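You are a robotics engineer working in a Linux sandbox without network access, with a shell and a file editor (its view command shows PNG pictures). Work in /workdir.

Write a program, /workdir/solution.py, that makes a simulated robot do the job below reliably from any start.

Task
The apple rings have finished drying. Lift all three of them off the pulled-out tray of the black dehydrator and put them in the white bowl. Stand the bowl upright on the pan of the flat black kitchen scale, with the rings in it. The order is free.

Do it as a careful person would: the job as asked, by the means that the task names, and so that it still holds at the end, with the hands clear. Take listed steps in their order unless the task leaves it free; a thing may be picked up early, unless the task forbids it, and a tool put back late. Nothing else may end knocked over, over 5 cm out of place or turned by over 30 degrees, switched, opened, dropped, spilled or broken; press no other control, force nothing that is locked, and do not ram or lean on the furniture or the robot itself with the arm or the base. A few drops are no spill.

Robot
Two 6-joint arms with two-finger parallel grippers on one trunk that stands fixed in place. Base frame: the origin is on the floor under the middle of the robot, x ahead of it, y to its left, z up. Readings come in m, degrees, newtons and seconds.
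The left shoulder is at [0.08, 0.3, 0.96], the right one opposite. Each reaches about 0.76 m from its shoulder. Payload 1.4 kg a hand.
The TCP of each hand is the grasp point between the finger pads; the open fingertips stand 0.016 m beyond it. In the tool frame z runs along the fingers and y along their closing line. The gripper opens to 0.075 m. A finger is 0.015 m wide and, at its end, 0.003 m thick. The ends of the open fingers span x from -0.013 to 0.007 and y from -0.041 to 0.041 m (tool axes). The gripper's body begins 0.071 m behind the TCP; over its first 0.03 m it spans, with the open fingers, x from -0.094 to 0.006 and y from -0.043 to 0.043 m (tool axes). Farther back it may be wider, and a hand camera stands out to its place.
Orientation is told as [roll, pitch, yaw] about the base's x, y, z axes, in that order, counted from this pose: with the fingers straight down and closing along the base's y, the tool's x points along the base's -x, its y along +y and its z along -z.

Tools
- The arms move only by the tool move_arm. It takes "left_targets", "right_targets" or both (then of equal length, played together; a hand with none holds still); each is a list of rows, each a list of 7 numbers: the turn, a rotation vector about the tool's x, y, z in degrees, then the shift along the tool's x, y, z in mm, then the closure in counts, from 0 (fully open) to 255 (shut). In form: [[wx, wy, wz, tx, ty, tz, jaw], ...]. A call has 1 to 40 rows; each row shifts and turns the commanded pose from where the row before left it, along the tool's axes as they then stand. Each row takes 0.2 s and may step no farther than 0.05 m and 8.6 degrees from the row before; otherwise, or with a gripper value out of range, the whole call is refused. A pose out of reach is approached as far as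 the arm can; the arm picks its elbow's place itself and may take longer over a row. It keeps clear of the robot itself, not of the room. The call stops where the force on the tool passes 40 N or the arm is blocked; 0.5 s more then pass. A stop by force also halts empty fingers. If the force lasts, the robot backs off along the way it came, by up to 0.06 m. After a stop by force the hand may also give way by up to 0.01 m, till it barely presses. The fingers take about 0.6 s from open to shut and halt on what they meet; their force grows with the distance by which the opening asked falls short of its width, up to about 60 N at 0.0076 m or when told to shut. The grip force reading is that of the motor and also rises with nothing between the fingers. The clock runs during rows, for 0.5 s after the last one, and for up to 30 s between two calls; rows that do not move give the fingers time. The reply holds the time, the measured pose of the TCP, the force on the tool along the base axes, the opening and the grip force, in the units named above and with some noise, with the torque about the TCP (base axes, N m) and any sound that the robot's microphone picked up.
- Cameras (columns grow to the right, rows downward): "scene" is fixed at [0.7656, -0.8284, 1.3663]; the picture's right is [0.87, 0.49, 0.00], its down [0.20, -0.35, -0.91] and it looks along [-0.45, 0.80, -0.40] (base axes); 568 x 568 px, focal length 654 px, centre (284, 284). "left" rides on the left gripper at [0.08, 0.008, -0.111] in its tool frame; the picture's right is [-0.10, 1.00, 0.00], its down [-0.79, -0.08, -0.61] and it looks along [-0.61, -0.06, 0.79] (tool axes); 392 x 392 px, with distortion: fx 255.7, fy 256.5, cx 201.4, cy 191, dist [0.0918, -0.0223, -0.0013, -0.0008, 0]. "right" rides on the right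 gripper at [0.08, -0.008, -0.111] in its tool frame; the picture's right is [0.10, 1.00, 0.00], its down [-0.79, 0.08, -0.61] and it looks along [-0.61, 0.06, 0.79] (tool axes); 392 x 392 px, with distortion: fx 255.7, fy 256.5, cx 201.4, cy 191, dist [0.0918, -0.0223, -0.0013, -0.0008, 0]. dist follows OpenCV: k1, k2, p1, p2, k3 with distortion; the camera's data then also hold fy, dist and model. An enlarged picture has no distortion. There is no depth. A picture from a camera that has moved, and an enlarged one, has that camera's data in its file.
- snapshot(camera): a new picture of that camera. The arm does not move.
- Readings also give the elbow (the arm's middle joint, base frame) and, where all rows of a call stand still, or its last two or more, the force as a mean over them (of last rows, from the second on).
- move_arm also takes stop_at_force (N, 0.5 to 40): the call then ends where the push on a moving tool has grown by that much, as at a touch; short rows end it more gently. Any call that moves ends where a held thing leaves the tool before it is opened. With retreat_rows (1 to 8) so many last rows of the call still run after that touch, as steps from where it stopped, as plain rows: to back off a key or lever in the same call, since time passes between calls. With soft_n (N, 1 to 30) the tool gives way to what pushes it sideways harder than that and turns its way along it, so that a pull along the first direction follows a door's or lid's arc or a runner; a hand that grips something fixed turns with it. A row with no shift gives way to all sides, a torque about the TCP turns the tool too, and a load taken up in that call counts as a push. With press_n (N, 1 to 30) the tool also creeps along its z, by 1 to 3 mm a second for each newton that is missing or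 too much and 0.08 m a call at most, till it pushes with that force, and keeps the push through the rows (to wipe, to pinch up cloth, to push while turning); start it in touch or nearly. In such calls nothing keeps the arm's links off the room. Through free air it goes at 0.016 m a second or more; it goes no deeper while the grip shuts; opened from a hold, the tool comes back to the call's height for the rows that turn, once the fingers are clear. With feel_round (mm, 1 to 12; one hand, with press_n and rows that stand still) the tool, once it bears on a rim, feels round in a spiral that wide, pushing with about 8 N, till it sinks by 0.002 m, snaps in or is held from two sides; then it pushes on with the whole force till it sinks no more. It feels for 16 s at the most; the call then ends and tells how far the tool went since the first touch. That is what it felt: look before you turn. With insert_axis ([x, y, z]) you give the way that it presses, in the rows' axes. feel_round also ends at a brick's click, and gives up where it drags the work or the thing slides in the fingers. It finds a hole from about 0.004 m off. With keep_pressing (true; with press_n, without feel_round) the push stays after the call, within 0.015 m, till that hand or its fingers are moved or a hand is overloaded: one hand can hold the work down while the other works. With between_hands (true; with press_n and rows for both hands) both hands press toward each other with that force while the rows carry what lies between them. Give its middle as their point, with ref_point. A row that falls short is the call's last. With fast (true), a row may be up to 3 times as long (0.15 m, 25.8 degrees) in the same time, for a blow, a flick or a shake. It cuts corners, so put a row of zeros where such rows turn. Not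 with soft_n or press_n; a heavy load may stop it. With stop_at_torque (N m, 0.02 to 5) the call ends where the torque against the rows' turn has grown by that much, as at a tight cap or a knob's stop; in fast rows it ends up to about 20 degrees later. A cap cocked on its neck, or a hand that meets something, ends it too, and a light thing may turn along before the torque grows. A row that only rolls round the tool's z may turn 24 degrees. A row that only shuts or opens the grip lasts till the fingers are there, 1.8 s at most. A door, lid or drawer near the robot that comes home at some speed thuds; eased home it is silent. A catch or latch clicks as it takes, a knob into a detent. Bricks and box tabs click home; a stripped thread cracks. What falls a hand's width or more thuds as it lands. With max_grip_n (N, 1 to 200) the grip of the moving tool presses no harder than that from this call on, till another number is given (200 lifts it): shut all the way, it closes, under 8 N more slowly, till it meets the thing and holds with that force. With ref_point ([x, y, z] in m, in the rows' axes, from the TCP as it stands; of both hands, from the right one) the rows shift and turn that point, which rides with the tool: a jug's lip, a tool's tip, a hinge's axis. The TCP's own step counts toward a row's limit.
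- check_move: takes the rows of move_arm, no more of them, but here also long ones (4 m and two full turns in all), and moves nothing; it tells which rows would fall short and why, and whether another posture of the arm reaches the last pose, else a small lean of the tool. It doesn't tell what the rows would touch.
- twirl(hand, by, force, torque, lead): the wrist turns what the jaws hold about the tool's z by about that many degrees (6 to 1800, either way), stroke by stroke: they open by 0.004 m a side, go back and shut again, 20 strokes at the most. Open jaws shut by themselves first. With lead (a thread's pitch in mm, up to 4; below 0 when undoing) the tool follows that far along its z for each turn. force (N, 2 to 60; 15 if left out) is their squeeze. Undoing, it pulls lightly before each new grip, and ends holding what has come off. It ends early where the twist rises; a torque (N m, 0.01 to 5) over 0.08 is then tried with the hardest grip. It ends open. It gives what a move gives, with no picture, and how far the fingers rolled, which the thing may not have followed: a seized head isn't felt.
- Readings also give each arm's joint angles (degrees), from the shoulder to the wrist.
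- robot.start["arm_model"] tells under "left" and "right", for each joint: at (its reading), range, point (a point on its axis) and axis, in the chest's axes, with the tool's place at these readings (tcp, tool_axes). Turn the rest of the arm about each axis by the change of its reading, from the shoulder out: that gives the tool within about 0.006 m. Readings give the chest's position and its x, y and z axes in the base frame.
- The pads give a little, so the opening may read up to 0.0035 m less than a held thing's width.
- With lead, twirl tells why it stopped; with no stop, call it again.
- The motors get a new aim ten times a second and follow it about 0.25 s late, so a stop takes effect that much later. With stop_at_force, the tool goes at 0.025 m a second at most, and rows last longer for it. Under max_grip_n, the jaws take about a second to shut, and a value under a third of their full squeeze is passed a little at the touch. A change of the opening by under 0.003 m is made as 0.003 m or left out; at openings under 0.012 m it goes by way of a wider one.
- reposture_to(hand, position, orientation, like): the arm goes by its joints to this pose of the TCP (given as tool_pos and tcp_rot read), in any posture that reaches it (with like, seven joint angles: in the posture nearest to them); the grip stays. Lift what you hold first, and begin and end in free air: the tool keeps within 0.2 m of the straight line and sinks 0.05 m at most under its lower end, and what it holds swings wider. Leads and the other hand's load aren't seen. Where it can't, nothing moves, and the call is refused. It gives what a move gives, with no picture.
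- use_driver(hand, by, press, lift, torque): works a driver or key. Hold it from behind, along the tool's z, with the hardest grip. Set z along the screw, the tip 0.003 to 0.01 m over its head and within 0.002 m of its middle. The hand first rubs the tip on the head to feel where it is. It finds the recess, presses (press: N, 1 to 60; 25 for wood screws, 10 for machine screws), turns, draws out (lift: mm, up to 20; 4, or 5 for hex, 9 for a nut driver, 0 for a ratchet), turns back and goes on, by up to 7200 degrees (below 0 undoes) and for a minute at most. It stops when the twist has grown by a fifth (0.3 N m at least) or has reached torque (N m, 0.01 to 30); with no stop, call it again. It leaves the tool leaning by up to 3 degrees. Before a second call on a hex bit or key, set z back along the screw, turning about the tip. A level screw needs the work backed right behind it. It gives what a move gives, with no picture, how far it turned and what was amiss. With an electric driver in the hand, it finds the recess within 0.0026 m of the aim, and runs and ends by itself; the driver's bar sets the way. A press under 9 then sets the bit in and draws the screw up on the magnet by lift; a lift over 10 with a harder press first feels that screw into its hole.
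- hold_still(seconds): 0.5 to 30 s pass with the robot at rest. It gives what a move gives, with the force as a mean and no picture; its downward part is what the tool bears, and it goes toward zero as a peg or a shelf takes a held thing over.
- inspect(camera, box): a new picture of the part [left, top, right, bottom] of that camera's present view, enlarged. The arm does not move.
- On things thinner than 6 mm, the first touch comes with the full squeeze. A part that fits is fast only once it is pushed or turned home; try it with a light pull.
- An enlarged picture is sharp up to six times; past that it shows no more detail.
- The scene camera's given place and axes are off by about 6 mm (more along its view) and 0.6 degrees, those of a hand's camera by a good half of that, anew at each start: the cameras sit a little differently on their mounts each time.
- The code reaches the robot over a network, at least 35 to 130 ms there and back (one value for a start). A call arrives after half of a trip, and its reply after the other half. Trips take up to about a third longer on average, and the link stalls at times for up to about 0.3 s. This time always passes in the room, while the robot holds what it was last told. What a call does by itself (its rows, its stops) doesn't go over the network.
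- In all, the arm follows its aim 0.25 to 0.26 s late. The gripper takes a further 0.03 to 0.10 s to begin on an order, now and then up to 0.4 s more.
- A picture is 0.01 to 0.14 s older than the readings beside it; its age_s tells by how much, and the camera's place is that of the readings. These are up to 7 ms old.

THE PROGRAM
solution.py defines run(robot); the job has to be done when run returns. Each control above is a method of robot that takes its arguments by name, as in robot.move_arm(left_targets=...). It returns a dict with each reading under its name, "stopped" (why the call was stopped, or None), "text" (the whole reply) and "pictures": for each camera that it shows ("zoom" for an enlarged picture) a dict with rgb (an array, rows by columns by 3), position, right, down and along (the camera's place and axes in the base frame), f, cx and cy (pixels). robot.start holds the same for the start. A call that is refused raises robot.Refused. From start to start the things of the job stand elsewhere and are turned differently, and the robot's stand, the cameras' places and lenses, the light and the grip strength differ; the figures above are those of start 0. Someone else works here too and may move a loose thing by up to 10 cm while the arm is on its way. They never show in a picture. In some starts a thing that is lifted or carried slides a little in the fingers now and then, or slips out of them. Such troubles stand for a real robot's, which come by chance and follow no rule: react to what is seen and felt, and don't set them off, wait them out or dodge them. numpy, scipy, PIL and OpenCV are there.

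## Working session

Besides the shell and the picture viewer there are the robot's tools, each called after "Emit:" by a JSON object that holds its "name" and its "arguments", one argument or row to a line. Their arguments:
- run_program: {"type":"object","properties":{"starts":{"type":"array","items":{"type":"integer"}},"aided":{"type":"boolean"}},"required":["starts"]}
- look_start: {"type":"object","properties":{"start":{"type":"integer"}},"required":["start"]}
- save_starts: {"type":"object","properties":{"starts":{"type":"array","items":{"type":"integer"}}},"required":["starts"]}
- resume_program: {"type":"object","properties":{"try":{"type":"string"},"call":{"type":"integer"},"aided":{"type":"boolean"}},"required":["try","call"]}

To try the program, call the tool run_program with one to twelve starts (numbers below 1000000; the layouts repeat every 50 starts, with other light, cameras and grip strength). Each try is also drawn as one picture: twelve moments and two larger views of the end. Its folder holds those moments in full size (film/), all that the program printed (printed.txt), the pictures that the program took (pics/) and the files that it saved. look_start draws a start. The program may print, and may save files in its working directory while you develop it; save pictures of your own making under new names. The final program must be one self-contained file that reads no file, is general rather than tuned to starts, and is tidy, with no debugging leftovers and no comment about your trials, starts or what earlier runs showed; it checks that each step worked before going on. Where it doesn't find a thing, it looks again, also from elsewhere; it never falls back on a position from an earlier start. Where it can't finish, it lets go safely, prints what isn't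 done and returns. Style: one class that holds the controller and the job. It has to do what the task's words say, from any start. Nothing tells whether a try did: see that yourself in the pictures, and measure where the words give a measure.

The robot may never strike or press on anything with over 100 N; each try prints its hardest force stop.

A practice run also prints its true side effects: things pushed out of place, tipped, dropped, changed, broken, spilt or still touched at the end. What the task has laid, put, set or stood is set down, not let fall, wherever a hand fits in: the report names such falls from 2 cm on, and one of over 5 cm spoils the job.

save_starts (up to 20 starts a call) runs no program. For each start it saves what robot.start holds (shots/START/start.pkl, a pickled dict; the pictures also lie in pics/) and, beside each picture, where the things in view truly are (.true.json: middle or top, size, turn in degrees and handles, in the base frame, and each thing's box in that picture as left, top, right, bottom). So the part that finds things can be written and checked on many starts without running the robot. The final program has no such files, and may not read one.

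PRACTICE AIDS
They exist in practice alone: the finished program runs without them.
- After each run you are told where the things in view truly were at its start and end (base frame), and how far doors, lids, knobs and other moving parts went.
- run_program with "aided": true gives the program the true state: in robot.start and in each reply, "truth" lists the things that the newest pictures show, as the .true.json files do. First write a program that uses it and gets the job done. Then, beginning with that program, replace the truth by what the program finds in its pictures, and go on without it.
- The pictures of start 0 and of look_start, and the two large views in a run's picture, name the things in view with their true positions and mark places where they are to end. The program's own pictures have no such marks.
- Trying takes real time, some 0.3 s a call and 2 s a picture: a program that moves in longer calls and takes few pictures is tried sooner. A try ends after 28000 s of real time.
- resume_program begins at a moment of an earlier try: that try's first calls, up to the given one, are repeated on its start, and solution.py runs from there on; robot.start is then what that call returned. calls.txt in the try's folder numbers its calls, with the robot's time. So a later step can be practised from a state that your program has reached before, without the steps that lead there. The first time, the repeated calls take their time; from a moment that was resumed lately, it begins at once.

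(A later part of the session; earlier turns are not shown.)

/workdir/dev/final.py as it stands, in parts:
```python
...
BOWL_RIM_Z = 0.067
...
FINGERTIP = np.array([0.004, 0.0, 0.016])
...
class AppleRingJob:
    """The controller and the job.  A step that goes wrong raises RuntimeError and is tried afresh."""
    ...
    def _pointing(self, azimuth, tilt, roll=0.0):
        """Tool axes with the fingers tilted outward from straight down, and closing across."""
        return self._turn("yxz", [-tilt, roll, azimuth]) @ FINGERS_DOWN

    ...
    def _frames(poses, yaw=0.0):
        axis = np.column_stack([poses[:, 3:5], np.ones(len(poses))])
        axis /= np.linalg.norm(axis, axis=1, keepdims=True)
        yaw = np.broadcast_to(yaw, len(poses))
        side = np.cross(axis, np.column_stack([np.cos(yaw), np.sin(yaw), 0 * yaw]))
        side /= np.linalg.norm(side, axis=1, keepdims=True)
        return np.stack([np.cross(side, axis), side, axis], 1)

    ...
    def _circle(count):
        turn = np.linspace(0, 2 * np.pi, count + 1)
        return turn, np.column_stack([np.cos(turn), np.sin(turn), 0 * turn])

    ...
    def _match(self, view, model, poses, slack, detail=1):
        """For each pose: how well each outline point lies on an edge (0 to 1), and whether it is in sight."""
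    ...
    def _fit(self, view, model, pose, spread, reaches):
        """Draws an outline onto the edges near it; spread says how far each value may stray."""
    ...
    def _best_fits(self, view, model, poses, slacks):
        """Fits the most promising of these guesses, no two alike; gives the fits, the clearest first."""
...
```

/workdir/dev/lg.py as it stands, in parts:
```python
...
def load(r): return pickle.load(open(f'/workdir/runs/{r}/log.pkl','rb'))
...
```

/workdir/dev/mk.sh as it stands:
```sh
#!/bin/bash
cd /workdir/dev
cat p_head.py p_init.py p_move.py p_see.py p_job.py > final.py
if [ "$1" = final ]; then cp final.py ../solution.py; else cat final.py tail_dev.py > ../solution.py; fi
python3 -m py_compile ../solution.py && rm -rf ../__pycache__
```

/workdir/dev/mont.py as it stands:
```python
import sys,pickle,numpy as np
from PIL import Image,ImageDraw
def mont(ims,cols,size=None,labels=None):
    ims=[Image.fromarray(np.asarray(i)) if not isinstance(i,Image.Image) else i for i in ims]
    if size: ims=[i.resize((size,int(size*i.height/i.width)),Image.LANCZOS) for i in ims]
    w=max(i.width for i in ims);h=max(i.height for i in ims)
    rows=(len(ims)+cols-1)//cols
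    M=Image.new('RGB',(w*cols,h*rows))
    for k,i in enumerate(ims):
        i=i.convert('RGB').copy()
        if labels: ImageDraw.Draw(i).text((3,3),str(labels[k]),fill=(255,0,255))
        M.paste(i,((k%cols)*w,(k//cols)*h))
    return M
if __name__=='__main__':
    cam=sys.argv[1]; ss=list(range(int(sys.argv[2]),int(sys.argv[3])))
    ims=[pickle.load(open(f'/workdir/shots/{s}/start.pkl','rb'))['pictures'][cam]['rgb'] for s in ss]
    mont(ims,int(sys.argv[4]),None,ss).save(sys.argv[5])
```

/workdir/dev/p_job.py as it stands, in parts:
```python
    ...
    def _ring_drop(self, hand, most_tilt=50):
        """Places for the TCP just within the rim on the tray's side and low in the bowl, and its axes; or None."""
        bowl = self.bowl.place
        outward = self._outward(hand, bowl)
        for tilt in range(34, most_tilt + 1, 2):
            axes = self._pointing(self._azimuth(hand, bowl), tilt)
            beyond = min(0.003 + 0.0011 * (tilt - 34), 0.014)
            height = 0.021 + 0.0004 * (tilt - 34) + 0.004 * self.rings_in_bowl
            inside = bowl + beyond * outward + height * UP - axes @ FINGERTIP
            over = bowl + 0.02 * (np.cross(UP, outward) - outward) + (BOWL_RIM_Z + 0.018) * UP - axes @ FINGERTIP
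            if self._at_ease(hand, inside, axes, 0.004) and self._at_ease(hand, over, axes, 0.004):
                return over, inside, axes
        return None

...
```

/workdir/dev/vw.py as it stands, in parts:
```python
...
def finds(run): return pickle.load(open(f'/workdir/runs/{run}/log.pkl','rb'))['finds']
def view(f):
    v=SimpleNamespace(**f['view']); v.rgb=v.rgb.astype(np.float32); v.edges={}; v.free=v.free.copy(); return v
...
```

```bash
cd /workdir; ls runs | tail -15; cat dev/tr.sh dev/slip.sh dev/vw.py; cat dev/tail_dev.py | head -120
```

```text
021_start214
021_start217
021_start84
022_start103
022_start119
022_start206
022_start207
022_start214
022_start217
022_start222
022_start223
022_start226
022_start228
022_start230
022_start231
#!/bin/bash
# tr.sh run from to [width]
awk -v a=$2 -v b=$3 '{ if ($1 ~ /^[0-9]+$/) n=$1+0; if (n>=a && n<=b) print }' /workdir/runs/$1/trace.txt | sed 's/  */ /g; s/\[ /[/g' | cut -c1-${4:-170}
#!/bin/bash
# slip.sh run before after
for n in $(grep '!!' /workdir/runs/$1/trace.txt | awk '{print $1}' | uniq); do /workdir/dev/tr.sh $1 $((n-${2:-3})) $((n+${3:-9})) ${4:-150} | grep -v '!!.*stopped\|CLEAR_H\|grip . 75' | sed 's/TEXT.*sound/SOUND/'; echo ---; done
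import sys,pickle,glob; sys.path.insert(0,'/workdir/dev')
import numpy as np,cv2
from types import SimpleNamespace
from mont import mont
import final
np.set_printoptions(precision=1,suppress=True,linewidth=190)
_st=pickle.load(open('/workdir/shots/0/start.pkl','rb')); J=final.AppleRingJob(SimpleNamespace(start=_st))
def finds(run): return pickle.load(open(f'/workdir/runs/{run}/log.pkl','rb'))['finds']
def view(f):
    v=SimpleNamespace(**f['view']); v.rgb=v.rgb.astype(np.float32); v.edges={}; v.free=v.free.copy(); return v
def draw(v,model,poses,gamma=.8):
    im=np.ascontiguousarray((255*(v.rgb/255)**gamma).astype(np.uint8))
    cs,_=cv2.findContours(np.uint8(v.free==0),cv2.RETR_LIST,cv2.CHAIN_APPROX_NONE); cv2.drawContours(im,cs,-1,(60,60,255),1)
    for pose in poses:
        px,n,sg,sh=J._segments(v,model,pose[None],3); h=J._match(v,model,pose[None],2.0,3)[0][0]
        for p,hh,s in zip(px[0],h,sh[0]):
            if s: cv2.circle(im,tuple(np.round(p).astype(int).tolist()),1,(0,200,0) if hh>.4 else (255,0,0),-1)
    return im
def show(items,cols=5,size=330,out='/workdir/dev/a.png'):
    ims=[];lab=[]
    for run,ns in items:
        seen=set()
        for f in finds(run):
            if f['n'] in ns and f['n'] not in seen:
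                seen.add(f['n']); v=view(f); m=getattr(J.models,f['model'],None)
                ims.append(draw(v,m,[p for p,s in f['fits']])); lab.append(f"{run} {f['n']} {f['model']}")
    mont(ims,cols,size,lab).save(out)
if __name__=='__main__':
    show([(a.split(':')[0],[int(x) for x in a.split(':')[1].split(',')]) for a in sys.argv[1:]])


import pickle, sys, time, traceback
np.set_printoptions(precision=1, suppress=True, linewidth=200)
class Spy:
    def __init__(s, r):
        s.r = r; s.start = r.start; s.Refused = r.Refused; s.n = 0; s.truth = r.start.get('truth') or []; s.npic = 0
    def __getattr__(s, k):
        f = getattr(s.r, k)
        def g(**kw):
            rep = f(**kw); s.n += 1
            if rep.get('pictures'): s.truth = rep.get('truth') or []; s.npic += 1
            if rep.get('stopped') or 'ound' in rep.get('text', '').replace('round', ''): TR.write('      TEXT %s\n' % rep['text'].replace('\n', ' | ')[:900])
            return rep
        return g
TR = open('trace.txt', 'w')
class Dev(AppleRingJob):
    def __init__(s, r):
        s.finds = []; s.depth = 0; s.moves = []
        super().__init__(r)
    def say(s, *a): TR.write('%d t%.0f %s' % (s.robot.n, s.reading['time'], ' ' * s.depth) + ' '.join(str(x) for x in a) + '\n'); TR.flush()
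    def _go(s, hand, place, axes, within=0.012, pace=0.04):
        n = s.robot.n
        try: super()._go(hand, place, axes, within, pace)
        finally:
            p, R = s._pose(hand)
            if s.robot.n > n: s.say('go', hand[0], place * 1000, 'tilt%.0f' % np.degrees(np.arccos(-axes[2, 2])), 'n%d' % (s.robot.n - n), 'err', (p - place) * 1000, '%.1fdeg' % s._angle(R @ axes.T), 'trail', (s.arms[hand].aim[0] - p) * 1000, 'w%.1f' % (s._opening(hand) * 1000))
    def _play(s, hand, rows, **o):
        try: super()._play(hand, rows, **o)
        finally: s.moves.append((s.robot.n, hand, s.arms[hand].aim, {k: v for k, v in s.reading.items() if k.startswith(hand) or k in ('time', 'stopped')}))
    def _grip(s, hand, opening, force=None):
        if force and LOOK: s._extra(hand)
        super()._grip(hand, opening, force); s.say('grip', hand[0], round(opening * 1000), '-> w%.1f F%.1f' % (s._opening(hand) * 1000, s.reading[hand + '_gripper_force']))
    def _extra(s, hand):
        v = s._snapshot(hand); s._keep(v, 'none', None, 0, [])
    def _keep(s, view, name, near, within, fits):
        d = {k: (v.astype(np.uint8) if k == 'rgb' else np.copy(v) if isinstance(v, np.ndarray) else v) for k, v in vars(view).items() if k != 'edges'}
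        s.finds.append(dict(n=s.robot.n, view=d, model=name, near=None if near is None else near.copy(), within=within, truth=s.robot.truth, fits=[(f.pose.copy(), f.support) for f in fits]))
    def _find(s, view, model, near=None, within=0.14):
        fits = super()._find(view, model, near, within); name = [k for k, v in vars(s.models).items() if v is model][0]
        s._keep(view, name, near, within, fits)
        tn = dict(ring='apple ring', bowl='used dish', scale='kitchen scale').get(name); dz = dict(ring=.003, bowl=-.034, scale=.009).get(name, 0)
        C = np.array([t['centre'] for t in s.robot.truth if t['name'] == tn and 'centre' in t]).reshape(-1, 3) + [0, 0, dz]
        s.say('FIND', view.camera[0], name, *['%s s%.2f tilt%s' % (f.place * 1000, f.support, np.degrees(f.axis[:2])) + (' e%s;' % ((f.place - C[np.linalg.norm(C - f.place, axis=1).argmin()]) * 1000) if len(C) else ';') for f in fits],
              *[('true', t['centre'], t.get('tilt')) for t in s.robot.truth if t['name'] == tn and 'centre' in t and ((t.get('tilt') or 0) > 1 or not fits)])
        return fits
    def _find_held_bowl(s, view):
        f = super()._find_held_bowl(view); s._keep(view, 'bowl', None, 0.04, [f] if f else [])
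        if not f: return f
        T = [t for t in s.robot.truth if t['name'] == 'used dish' and 'centre' in t]
        s.say('HELD s%.2f' % f.support, 'foot', (f.place - view.tcp) @ view.tool * 1000, 'tilt', np.degrees(f.axis[:2]), *[(t['centre'], t.get('tilt')) for t in T]); return f
    def _bowl_shows_rings(s):
        r = super()._bowl_shows_rings(); s.say('SHOWS', r); return r
    def _room_by_tray(s):
        r = super()._room_by_tray(); s.say('ROOM', r, [round(t['centre'][1] - .185, 3) for t in s.robot.truth if 'drying' in t['name']], [t['centre'] for t in s.robot.truth if t['name'] == 'used dish' and 'centre' in t]); return r
    def _pan_beneath(s, view):
        prior = s.scale.pose.copy(); s._keep(view, 'scale', prior[:3], 0.14, []); s.finds[-1]['prior'] = prior; r = super()._pan_beneath(view); s.say('beneath', r * 1000, 's%.2f' % s.scale.support); return r
def _traced(name):
    def f(s, *a, **k):
        s.say(name.upper(), *[x for x in a if isinstance(x, str)]); s.depth += 1
        try: return getattr(AppleRingJob, name)(s, *a, **k)
        except RuntimeError as e: s.say('!!', e); raise
        finally: s.depth -= 1
    setattr(Dev, name, f)
for _n in ('_pick_ring', '_put_ring', '_bring_bowl', '_weigh_bowl', '_carry_bowl', '_clear_hands', '_look_for_rings'): _traced(_n)
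LOOK = False
def run(robot):
    j = Dev(Spy(robot))
    try: j.run()
    finally:
        print('calls', j.robot.n, 'pics', j.robot.npic, 't', j.reading['time'], 'cal', [a.calibrated for a in j.arms.values()])
        pickle.dump(dict(finds=j.finds, moves=j.moves), open('log.pkl', 'wb')); TR.close()

MESS = False
if MESS:
    def _mess_ring(s, hand):
        if not hasattr(s, 'rng'): s.rng = np.random.default_rng(int(np.asarray(s.robot.start['pictures']['scene']['rgb']).sum()))
        if s.rings_in_bowl == 2 and not hasattr(s, 'm1'):
            s.m1 = 1; over, inside, axes = s._ring_drop(hand); p = s._pose(hand)[0]; p = np.array([p[0], over[1] + .15, over[2]])
            s._rise(hand, over[2]); s._go(hand, p, axes); d = s.rng.uniform(.075, .125); u = (p - over) / np.linalg.norm(p - over)
            s._go(hand, over + u * (d - .02), axes, within=.005); s._grip(hand, .075); s.arms[hand].held = None
            raise RuntimeError('DROPPED ring at %.3f' % d)
        return _put0(s, hand)
    _put0 = Dev._put_ring; Dev._put_ring = _mess_ring
    def _mess_bowl(s, foot, within, pace):
        if s.rings_in_bowl >= 2 and not hasattr(s, 'm2') and s._gap(foot, s.bowl.place) > .1 and hasattr(s, 'rng'):
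            s.m2 = 1; d = s.rng.uniform(.085, .115); f = foot + (np.r_[s.bowl.place[:2], foot[2]] - foot) * d / abs(foot[1] - s.bowl.place[1])
            AppleRingJob._hold_bowl_at(s, f, within, pace); s._grip('right', .04); s.arms['right'].held = None
            raise RuntimeError('DROPPED bowl at %.3f' % d)
        return AppleRingJob._hold_bowl_at(s, foot, within, pace)
    Dev._hold_bowl_at = _mess_bowl
```

```bash
cd /workdir; ls runs/022_start228 runs/022_start228/film | head -40; dev/slip.sh 022_start228 6 4 170 | head -60; cat > dev/t_over.py <<'E'
import sys,pickle; sys.path.insert(0,'/workdir/dev')
import numpy as np
from types import SimpleNamespace
import final as F
st=pickle.load(open('/workdir/shots/0/start.pkl','rb')); J=F.AppleRingJob(SimpleNamespace(start=st))
UP=F.UP
def edges(h):
    return np.vstack([np.linspace(a,b,12) for a in h for b in h])
fin=F.FINGER_HULL+[0,.029,0]; P=np.vstack([edges(fin),edges(fin*[1,-1,1])]); B=edges(F.BODY_HULL)
def clear(pts):
    rho=np.hypot(pts[:,0],pts[:,1]); z=pts[:,2]
    d=np.where(z>.067,np.hypot(rho-.073,z-.067)-.002,abs(np.sqrt(rho**2+(z-.072)**2)-.073)-.002)
    return d.min()
out=np.array([1.,0,0]); left=np.cross(UP,out)
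for tilt in (34,42,50):
  axes=J._pointing(0,tilt)
  for a,b,h in ((.02,.02,.018),(.026,.026,.018),(.026,.026,.016),(.03,.02,.016),(.02,.032,.016),(.01,.036,.016)):
    over=a*left-b*out+(.067+h)*UP
    ins=min(.003+.0011*(tilt-34),.014)*out+(.021+.0004*(tilt-34))*UP
    cf=cr=cb=1;fall=0
    for s in np.linspace(0,1,40):
        tip=over+(ins-over)*s; tcp=tip-axes@F.FINGERTIP
        cf=min(cf,clear(tcp+P@axes.T)); cb=min(cb,clear(tcp+B@axes.T))
        ring=tip+.032*J._circle(36)[1]-.002*UP
        if s<.7: cr=min(cr,clear(ring))
        rho=np.hypot(ring[:,0],ring[:,1]); zz=np.where(rho>.071,.067,np.maximum(.072-np.sqrt(np.maximum(.071**2-rho**2,0)),.006))
        fall=max(fall,(ring[:,2]-np.minimum(zz,.067)).min())
    print(tilt,a,b,h,'finger %.1f body %.1f ring %.1f fall %.1f'%(cf*1e3,cb*1e3,cr*1e3,fall*1e3))
E
python3 dev/t_over.py
```

```text
runs/022_start228:
calls.txt
film
film.png
log.pkl
pics
printed.txt
solution.py
trace.txt

runs/022_start228/film:
00_0s.png
01_18s.png
02_42s.png
03_64s.png
04_88s.png
05_111s.png
06_148s.png
07_185s.png
08_227s.png
09_283s.png
10_355s.png
11_436s.png
78 t109 go l [536.1 146.9 940.9] tilt38 n1 err [-0.4 0.9 1.3] 0.3deg trail [0.7 -0.1 -7.4] w74.9
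80 t111 grip l 0 -> w58.4 F5.8
83 t114 go l [536.1 146.9 968.9] tilt38 n3 err [-0.4 -0.9 0.5] 0.3deg trail [2.3 -0.4 9.9] w58.4
83 t114 _PUT_RING left
 TEXT time: 115.8 | left_tool_pos: [0.5371, 0.0724, 0.9877] | left_tcp_rot: [-1.3, -42.4, -25.4] | left_wrist_force: [-2.0, 1.2, -0.8] | left_wrist_torque: [0.01, 0.02, 0
84 t116 go l [535.7 72.1 975.6] tilt40 n1 err [1.4 0.3 12.1] 1.7deg trail [0. 0. 0.] w41.3
85 t117 grip l 66 -> w66.5 F0.2
86 t118 go l [537.3 72.8 1035. ] tilt42 n1 err [-0.6 -1. 3.2] 0.5deg trail [0.4 0.6 -3.1] w66.5
88 t122 go l [300.2 300. 1055. ] tilt15 n1 err [1.6 1.5 -2.7] 0.4deg trail [-1.5 -0.9 -0.7] w74.9
88 t122 _PICK_RING left
---
125 t164 go l [535. 97.5 941.7] tilt38 n1 err [1.1 -0.6 1.2] 0.3deg trail [-2.3 -1. -9.3] w74.9
127 t166 grip l 0 -> w58.4 F5.1
129 t168 go l [535. 97.5 969.7] tilt38 n2 err [-0.7 1.1 -3.8] 0.9deg trail [0.9 -2.4 11.5] w58.4
129 t168 _PUT_RING left
130 t169 go l [534.3 98.6 1016.2] tilt37 n1 err [-0.1 -0.7 7. ] 1.1deg trail [1. -1.7 4.6] w58.4
 TEXT time: 172.9 | left_tool_pos: [0.4682, -0.0837, 1.0104] | left_tcp_rot: [-1.3, -37.0, -44.4] | left_wrist_force: [-5.6, 5.2, -3.4] | left_wrist_torque: [-0.07, -0.04
131 t173 go l [466.6 -80.2 1011.2] tilt36 n1 err [1.6 -3.5 -0.8] 0.2deg trail [0. 0. 0.] w30.4
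132 t175 grip l 55 -> w55.3 F0.0
---
34 0.02 0.02 0.018 finger 8.8 body 5.2 ring 16.4 fall 48.6
34 0.026 0.026 0.018 finger 8.8 body 5.2 ring 10.0 fall 34.6
34 0.026 0.026 0.016 finger 8.8 body 5.2 ring 9.1 fall 33.0
34 0.03 0.02 0.016 finger 8.8 body 5.2 ring 9.5 fall 33.8
34 0.02 0.032 0.016 finger 8.8 body 5.2 ring 8.4 fall 32.0
34 0.01 0.036 0.016 finger 8.8 body 5.2 ring 8.7 fall 32.6
42 0.02 0.02 0.018 finger 8.6 body 2.3 ring 17.2 fall 48.6
42 0.026 0.026 0.018 finger 8.6 body 2.3 ring 10.9 fall 37.3
42 0.026 0.026 0.016 finger 8.5 body 2.3 ring 9.9 fall 35.9
42 0.03 0.02 0.016 finger 8.5 body 2.3 ring 10.2 fall 35.9
42 0.02 0.032 0.016 finger 8.6 body 2.3 ring 9.4 fall 35.7
42 0.01 0.036 0.016 finger 8.6 body 2.3 ring 9.8 fall 36.6
50 0.02 0.02 0.018 finger 4.1 body 0.6 ring 17.4 fall 48.6
50 0.026 0.026 0.018 finger 4.1 body 0.6 ring 11.4 fall 38.7
50 0.026 0.026 0.016 finger 4.1 body 0.6 ring 10.3 fall 37.3
50 0.03 0.02 0.016 finger 4.1 body 0.6 ring 10.6 fall 37.1
50 0.02 0.032 0.016 finger 4.1 body 0.6 ring 9.8 fall 37.3
50 0.01 0.036 0.016 finger 4.1 body 0.6 ring 10.2 fall 38.3
```

```bash
cd /workdir; for r in 022_start119 022_start206 022_start223; do grep -n 'HELD\|sit well\|CARRY\|grip r 0' runs/$r/trace.txt | sed 's/  */ /g' | cut -c1-150; echo; done; grep -h HELD runs/022_*/trace.txt | awk '{print $4}' | sort | uniq -c | tr '\n' ' '
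```

```text
24:17 t32 _CARRY_BOWL
30:26 t44 grip r 0 -> w10.5 F49.9
31:27 t44 HELD s0.50 foot [-0. 65.3 67. ] tilt [-12.7 -3.2] ([0.59, -0.146, 0.951], 13)
33:30 t47 !! the bowl does not sit well in the fingers
34:30 t47 !! the bowl does not sit well in the fingers
50:44 t76 _CARRY_BOWL
56:53 t89 grip r 0 -> w11.9 F50.2
57:54 t89 HELD s0.59 foot [-2.6 54.1 70.6] tilt [-2.7 -3.1] ([0.596, -0.154, 0.946], 4)
59:57 t92 HELD s0.73 foot [-2.1 54.5 70.8] tilt [ 0.1 -0.4] ([0.597, -0.149, 0.957], 1)
61:59 t94 HELD s0.64 foot [-2.3 54.6 71. ] tilt [0.7 0.8] ([0.513, -0.121, 0.955], 1)
147:152 t225 _CARRY_BOWL
153:159 t236 grip r 0 -> w10.9 F50.5
154:160 t236 HELD s0.65 foot [-4.2 53. 72.5] tilt [-2.1 -4.7] ([0.52, -0.124, 0.947], 5)
156:165 t240 HELD s0.61 foot [-4.8 52.9 72.7] tilt [-0.1 0.6] ([0.518, -0.118, 0.978], 0)
158:168 t245 HELD s0.68 foot [ 1.9 54.5 73.4] tilt [-1.3 -3.8] ([0.605, -0.33, 0.98], 5)

162:149 t275 _CARRY_BOWL
168:157 t288 grip r 0 -> w10.5 F57.2
169:158 t288 HELD s0.55 foot [-0.7 59.9 67.5] tilt [-7.7 -4.1] ([0.507, -0.102, 0.949], 9)
171:161 t291 HELD s0.48 foot [ 0.9 61.9 65.1] tilt [-2. -0.4] ([0.508, -0.097, 0.977], 2)
173:163 t294 !! the bowl does not sit well in the fingers
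174:163 t294 !! the bowl does not sit well in the fingers
223:209 t421 _CARRY_BOWL
229:216 t432 grip r 0 -> w10.9 F57.2
230:217 t432 HELD s0.57 foot [-2.5 57.4 68.5] tilt [-5.6 -4.4] ([0.511, -0.105, 0.948], 6)
232:221 t436 HELD s0.57 foot [-2.4 57.6 68.4] tilt [0.5 0.2] ([0.512, -0.102, 0.971], 1)
234:224 t440 HELD s0.59 foot [ 3.6 58.3 70.1] tilt [-0.7 -4.3] ([0.552, -0.276, 0.975], 5)
285:270 t571 _CARRY_BOWL
291:277 t582 grip r 0 -> w10.2 F57.0
292:278 t582 HELD s0.61 foot [-3.5 57.1 69.3] tilt [-5.1 -4.6] ([0.517, -0.104, 0.948], 7)
294:282 t586 HELD s0.59 foot [-3.7 57. 69.4] tilt [0. 0.2] ([0.52, -0.098, 0.973], 1)
296:286 t591 HELD s0.56 foot [-3.1 57.5 69.1] tilt [-0.6 -0.4] ([0.553, -0.282, 0.977], 1)

91:106 t138 _CARRY_BOWL
98:114 t150 grip r 0 -> w10.4 F53.9
99:115 t150 HELD s0.52 foot [-2.8 60.8 67.2] tilt [-10.3 -1.1] ([0.454, -0.156, 0.95], 12)
101:118 t153 HELD s0.49 foot [ 1.4 63.2 64.1] tilt [-0.5 -3. ] ([0.448, -0.152, 0.976], 2)
103:121 t157 !! the bowl does not sit well in the fingers
104:121 t157 !! the bowl does not sit well in the fingers
120:136 t192 _CARRY_BOWL
125:142 t202 grip r 0 -> w11.8 F53.9
126:143 t202 HELD s0.71 foot [-5.3 53.9 71.2] tilt [-3. -2.9] ([0.459, -0.163, 0.946], 4)
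128:147 t206 HELD s0.69 foot [-5. 54.3 71.4] tilt [ 0.5 -0.2] ([0.457, -0.158, 0.968], 1)
130:150 t210 HELD s0.56 foot [-0.7 54.4 71.7] tilt [-0.6 -4.4] ([0.505, -0.327, 0.976], 1)

      1 s0.46       1 s0.47       1 s0.48       1 s0.49       2 s0.50       1 s0.52       1 s0.55       2 s0.56       3 s0.57       3 s0.59       1 s0.60       3 s0.61       1 s0.62       1 s0.63       2 s0.64       4 s0.65       4 s0.66       3 s0.68       4 s0.69       3 s0.70       3 s0.71       2 s0.72       8 s0.73       1 s0.74       2 s0.75       2 s0.76       2 s0.77 
```

```bash
cd /workdir; python3 dev/vw.py 022_start119:27,30,54 022_start206:158,161,163 022_start223:115,118,121,143; dev/tr.sh 022_start119 17 34 170
```

```text
17 t32 FIND r bowl [597. -141.1 910. ] s0.93 tilt[-1. -0.6] e[6. 1.9 -0. ];
17 t32 _CARRY_BOWL
18 t34 grip r 45 -> w44.9 F0.0
19 t37 go r [514.8 -166.3 1035. ] tilt20 n1 err [2. 1.2 -6.4] 1.0deg trail [-1.5 -1.9 4.8] w44.9
20 t38 go r [514.8 -166.3 1017.3] tilt20 n1 err [-0.5 -0.6 0.9] 0.6deg trail [-1. -1.3 4. ] w44.9
21 t38 FIND r bowl [592.5 -141.3 908.8] s0.92 tilt[0. -0.2] e[1.5 1.7 -1.2];
25 t43 go r [524.7 -162. 964.7] tilt20 n4 err [-0.3 0.4 -0. ] 0.2deg trail [1.6 1.2 -3.1] w44.9
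26 t44 grip r 0 -> w10.5 F49.9
27 t44 HELD s0.50 foot [-0. 65.3 67. ] tilt [-12.7 -3.2] ([0.59, -0.146, 0.951], 13)
29 t47 go r [519.1 -164. 981.8] tilt11 n2 err [1.1 -0.5 -2.8] 0.9deg trail [10.4 8.1 14.7] w10.5
30 t47 !! the bowl does not sit well in the fingers
30 t47 !! the bowl does not sit well in the fingers
30 t47 _CLEAR_HANDS
30 t47 grip l 75 -> w75.1 F0.0
34 t57 grip r 36 -> w35.4 F0.1
```

View /workdir/dev/a.png

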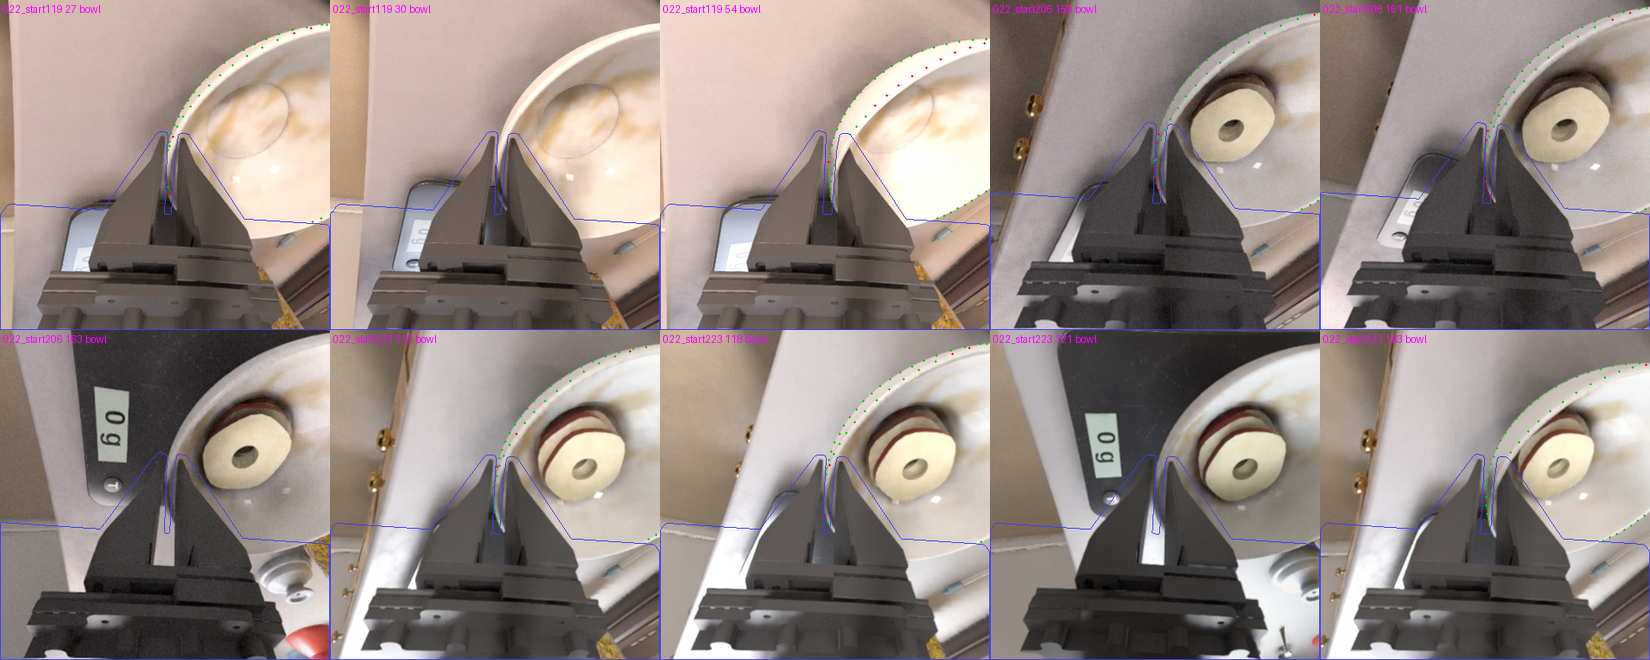

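```bash
cd /workdir; cat > dev/t_held2.py <<'E'
import sys,glob,os; sys.path.insert(0,'/workdir/dev')
from vw import *
import final as F
for d in sorted(glob.glob('/workdir/runs/01[4-9]_*')+glob.glob('/workdir/runs/02[02]_*')):
    r=os.path.basename(d)
    if not os.path.exists(d+'/log.pkl'): continue
    if 'sit well' not in open(d+'/trace.txt').read(): continue
    for f in finds(r):
        if f['model']=='bowl' and f['near'] is None and f['within']==0.04 and not f['fits']:
            v=view(f)
            shifts, slopes = np.arange(-0.012, 0.013, 0.003), np.arange(-0.33, 0.34, 0.03)
            poses = np.stack(np.meshgrid(shifts, 0.0, shifts, slopes, slopes), -1).reshape(-1, 5)
            sph = v.tcp + (F.HELD_BOWL_SPHERE + poses[:, :3]) @ v.tool.T
            poses[:, :3] = sph - F.BOWL_SPHERE_Z * J._frames(poses)[:, 2]
            fits = J._best_fits(v, J.models.bowl, poses, np.full((len(poses), 1), 6.0))
            T=[t for t in f['truth'] if t['name']=='used dish' and 'centre' in t]
            for b in fits[:2]:
                print(r,f['n'],'s%.2f shown%.2f'%(b.support,b.shown.mean()),np.degrees(b.axis[:2]),(b.place+.034*b.axis)*1e3,'foot',(b.place-v.tcp)@v.tool*1e3,[(t['centre'],t.get('tilt')) for t in T])
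E
python3 dev/t_held2.py
```

```text
018_start119 33 s0.45 shown0.29 [-8.4 -1.6] [ 510.4 -116.9  972.4] foot [-7.4 75.9 68.4] [([0.502, -0.12, 0.976], 4)]
018_start119 33 s0.42 shown0.35 [-4.8 -0. ] [ 510.1 -118.8  962.8] foot [-10.   71.8  77.8] [([0.502, -0.12, 0.976], 4)]
022_start119 30 s0.44 shown0.30 [-16.6  -2.6] [ 597.1 -141.1  961.6] foot [-2.  79.3 64.6] [([0.588, -0.148, 0.961], 5)]
022_start119 30 s0.43 shown0.35 [-8.9 12.8] [ 597.1 -154.8  947.3] foot [-22.5  65.9  77. ] [([0.588, -0.148, 0.961], 5)]
022_start206 163 s0.41 shown0.34 [-12.1   0.4] [ 566.1 -278.5  964.4] foot [-1.2 76.3 79.7] [([0.552, -0.272, 0.975], 4)]
022_start206 163 s0.40 shown0.34 [-12.1  -1. ] [ 565.6 -277.1  966. ] foot [ 1.  76.2 78.1] [([0.552, -0.272, 0.975], 4)]
022_start223 121 s0.44 shown0.31 [-15.7  -0.8] [ 514.8 -333.1  991.4] foot [-0.5 80.1 65.4] [([0.503, -0.322, 0.98], 3)]
022_start223 121 s0.44 shown0.33 [-8.6  0.8] [ 512.6 -335.4  981.2] foot [-4.9 72.5 75.3] [([0.503, -0.322, 0.98], 3)]
```

```bash
cd /workdir; cat > dev/t_held3.py <<'E'
import sys,glob,os; sys.path.insert(0,'/workdir/dev')
from vw import *
import final as F
for d in sorted(glob.glob('/workdir/runs/01[89]_*')+glob.glob('/workdir/runs/02[02]_*')):
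    r=os.path.basename(d)
    if not os.path.exists(d+'/log.pkl'): continue
    prev=None
    for f in finds(r):
        if f['model']=='bowl' and f['near'] is None and f['within']==0.04:
            v=view(f)
            T=[t for t in f['truth'] if t['name']=='used dish' and 'centre' in t]
            if prev is not None and f['n']-prev[0]<8:
                foot,ax=v.tcp+v.tool@prev[1],v.tool@prev[2]
                pose=np.r_[foot,ax[:2]/ax[2]]
                h,s=J._match(v,J.models.bowl,pose[None],2.0,3)
                ratio=h.sum()/s.sum()
                if not f['fits'] or ratio<.7 or f['fits'][0][1]<.53:
                    b=J._fit(v,J.models.bowl,pose,J.models.bowl.spread,(3,2,2))
                    now=None
                    if f['fits']:
                        p=f['fits'][0][0]; now=(p[:3]-v.tcp)@v.tool*1e3
                    print(r,f['n'],'ratio %.2f'%ratio,'prev',prev[1]*1e3,'refit s%.2f r%.2f'%(b.support,b.hits.sum()/b.shown.sum()),(b.place-v.tcp)@v.tool*1e3,np.degrees(b.axis[:2]),'now',now,[t.get('tilt') for t in T])
            if f['fits']:
                p=f['fits'][0][0]; prev=(f['n'],(p[:3]-v.tcp)@v.tool,J._frames(p[None])[0,2]@v.tool)
E
python3 dev/t_held3.py
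```

```text
018_start103 155 ratio 0.67 prev [-3.4 53.6 72. ] refit s0.52 r0.67 [-3.5 53.9 72.3] [ 0.1 -0.6] now [ 1.3 55.3 70.8] [1]
018_start110 227 ratio 0.62 prev [-0.7 59.3 69.4] refit s0.52 r0.68 [-2.6 57.5 68.9] [0.5 0. ] now [ 2.4 58.9 67.5] [1]
018_start119 28 ratio 0.16 prev [-1.2 62.3 68.1] refit s0.50 r0.85 [-0.4 63.3 65. ] [-5.4 -0.1] now [-7.4 71.9 76.3] [5]
018_start119 33 ratio 0.75 prev [-7.4 71.9 76.3] refit s0.45 r0.78 [-9.6 71.2 77.1] [-4.4 -0.1] now None [4]
018_start119 320 ratio 0.11 prev [-3.2 53.4 72.8] refit s0.14 r0.23 [-6.5 57.6 78.1] [-0.7  2.3] now [-1.7 49.5 84.2] [3]
018_start170 135 ratio 0.49 prev [-3.4 52.9 72.4] refit s0.48 r0.63 [ 0.6 53.2 70.3] [-0.3 -2.7] now [ 0.9 53.4 75.7] [5]
018_start84 149 ratio 0.65 prev [-3.6 53.7 73.5] refit s0.58 r0.69 [-3.6 53.8 73.6] [ 0.1 -0. ] now [ 1.8 56.2 73.1] [0]
018_start86 123 ratio 0.51 prev [-4.3 54.6 71.8] refit s0.69 r0.84 [-1.7 54.  72.2] [ 1.8 -0.9] now [-1.7 53.9 72. ] [3]
018_start86 126 ratio 0.68 prev [-1.7 53.9 72. ] refit s0.56 r0.70 [-1.2 54.4 72.2] [-0.2 -1. ] now [ 3.4 57.4 72.7] [1]
018_start89 66 ratio 0.30 prev [-2.5 54.1 71.7] refit s0.31 r0.38 [-2.4 55.6 74.7] [ 0.  -0.6] now [ 3.8 54.  76.1] [5]
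018_start89 70 ratio 0.10 prev [ 3.8 54.  76.1] refit s0.08 r0.12 [ 1.5 56.3 78.6] [-2.   1.1] now [ 5.9 48.1 84.9] [3]
018_start89 182 ratio 0.39 prev [-2.5 57.4 69.2] refit s0.37 r0.48 [-3.9 61.3 74.5] [-2.3 -0.4] now [ 1.9 55.  71. ] [6]
019_start103 143 ratio 0.67 prev [-4.  53.6 71.6] refit s0.53 r0.68 [-3.7 53.8 71.5] [ 0.1 -0.9] now [ 0.2 54.5 69.4] [1]
019_start110 136 ratio 0.24 prev [-1.3 58.1 70. ] refit s0.25 r0.32 [ 2.2 54.8 71.1] [ 3.1 -1.7] now [ 0.6 60.5 66.8] [2]
019_start110 139 ratio 0.60 prev [ 0.6 60.5 66.8] refit s0.43 r0.65 [ 1.7 59.8 65.4] [-2.2 -0.6] now [ 5.  60.7 67.1] [2]
019_start119 35 ratio 0.04 prev [-3.1 58.1 71.1] refit s0.06 r0.11 [-4.6 57.5 70.1] [-9.7 -0.3] now [-3.6 48.9 83.1] [4]
019_start119 42 ratio 0.46 prev [-3.6 48.9 83.1] refit s0.64 r0.85 [-1.6 49.4 83.8] [ 0.4 -0.6] now [-1.5 49.4 83.8] [1]
019_start84 105 ratio 0.67 prev [-0.9 53.8 71.6] refit s0.54 r0.67 [-1.3 53.9 71.9] [-0.1 -0.4] now [ 1.3 53.  68.9] [1]
019_start86 115 ratio 0.67 prev [-3.3 55.1 72.6] refit s0.61 r0.74 [-3.2 54.7 72.2] [ 0.2 -0.8] now [ 2.4 58.4 72.5] [1]
019_start89 148 ratio 0.34 prev [-4.2 55.7 70.7] refit s0.45 r0.56 [-2.9 57.2 69.9] [-1.8 -1.9] now [ 2.  58.  67.6] [4]
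020_start202 65 ratio 0.76 prev [ 1.1 60.3 67.6] refit s0.50 r0.79 [ 0.2 59.7 67.5] [0.1 1. ] now [-1.1 59.1 67.8] [2]
020_start202 151 ratio 0.63 prev [ 0.9 60.1 67.6] refit s0.43 r0.67 [ 2.1 60.2 66.5] [ 0.  -1.1] now [ 8.5 63.2 62.9] [1]
020_start206 111 ratio 0.52 prev [-4.3 57.2 67.7] refit s0.57 r0.84 [-3.3 58.3 66.8] [-1.1 -0.3] now [-4.  57.7 68.8] [1]
020_start206 114 ratio 0.69 prev [-4.  57.7 68.8] refit s0.51 r0.76 [-3.4 58.9 67.4] [-0.5 -0.9] now [-2.7 59.5 67.5] [2]
020_start206 144 ratio 0.22 prev [-3.4 54.8 72.3] refit s0.23 r0.32 [-2.3 52.9 69.3] [ 1.5 -1.1] now [-6.5 73.5 79.7] [8]
020_start208 115 ratio 0.63 prev [-2.2 56.6 72. ] refit s0.45 r0.62 [-1.9 56.5 71.6] [ 1.  -0.5] now [ 2.3 56.1 68. ] [2]
020_start215 119 ratio 0.62 prev [-1.6 54.1 73. ] refit s0.54 r0.67 [-1.2 53.9 72.3] [ 0.9 -0.3] now [ 1.8 54.3 70.9] [1]
022_start103 113 ratio 0.64 prev [-4.5 54.8 71.9] refit s0.50 r0.66 [-4.3 54.6 71.6] [ 0.4 -0.9] now [-0.  56.3 70.8] [1]
022_start119 30 ratio 0.77 prev [-0.  65.3 67. ] refit s0.49 r0.86 [-1.8 63.5 64.6] [-4.8  0.8] now None [5]
022_start119 168 ratio 0.40 prev [-4.8 52.9 72.7] refit s0.52 r0.69 [ 1.6 53.8 70.1] [-1.2 -2.9] now [ 1.9 54.5 73.4] [5]
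022_start206 161 ratio 0.19 prev [-0.7 59.9 67.5] refit s0.47 r0.78 [-0.1 60.9 67. ] [-1.3  0.2] now [ 0.9 61.9 65.1] [2]
022_start206 163 ratio 0.09 prev [ 0.9 61.9 65.1] refit s0.36 r0.59 [-0.4 61.2 73.9] [-1.2 -0.6] now None [4]
022_start206 224 ratio 0.31 prev [-2.4 57.6 68.4] refit s0.27 r0.43 [-3.4 56.6 69.7] [-0.1 -0.7] now [ 3.6 58.3 70.1] [5]
022_start214 197 ratio 0.14 prev [-1.5 58.  69.1] refit s0.11 r0.20 [-1.2 60.3 72.1] [-0.3  0. ] now [ 8.3 48.5 79.9] [7]
022_start217 134 ratio 0.41 prev [-3.  53.6 71.7] refit s0.73 r0.88 [-0.2 54.1 73.2] [-0.  -2.3] now [-0.1 54.2 73.2] [2]
022_start223 118 ratio 0.77 prev [-2.8 60.8 67.2] refit s0.48 r0.81 [-0.5 61.4 66. ] [ 0.6 -1.4] now [ 1.4 63.2 64.1] [2]
022_start223 121 ratio 0.59 prev [ 1.4 63.2 64.1] refit s0.34 r0.63 [ 0.9 61.7 62.9] [-1.5 -2.8] now None [3]
022_start223 150 ratio 0.64 prev [-5.  54.3 71.4] refit s0.50 r0.69 [-4.8 54.4 71. ] [-0.4 -0.9] now [-0.7 54.4 71.7] [1]
022_start228 193 ratio 0.39 prev [-3.4 56.3 71.8] refit s0.52 r0.72 [ 1.3 54.9 67.4] [ 0.2 -2.7] now [ 0.4 54.6 73.7] [4]
022_start230 119 ratio 0.37 prev [-13.3  64.9  76.6] refit s0.25 r0.48 [-14.2  67.9  78.9] [-9.2 -2.7] now [-8.8 67.5 96.3] [6]
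022_start231 150 ratio 0.70 prev [-0.9 59.  68. ] refit s0.50 r0.72 [-1.3 58.6 68. ] [ 0.2 -0.4] now [ 6.1 62.1 67.6] [2]
```

```bash
cd /workdir; mkdir -p dev/bak3; cp dev/p_*.py dev/bak3/; python3 - <<'E'
p='/workdir/dev/p_job.py'; s=open(p).read()
a="over = bowl + 0.02 * (np.cross(UP, outward) - outward) + (BOWL_RIM_Z + 0.018) * UP - axes @ FINGERTIP"
b="over = bowl + 0.028 * (np.cross(UP, outward) - outward) + (BOWL_RIM_Z + 0.017) * UP - axes @ FINGERTIP"
assert a in s; open(p,'w').write(s.replace(a,b))
E
dev/mk.sh; awk 'length>120' dev/final.py
```

```text
(no output)
```

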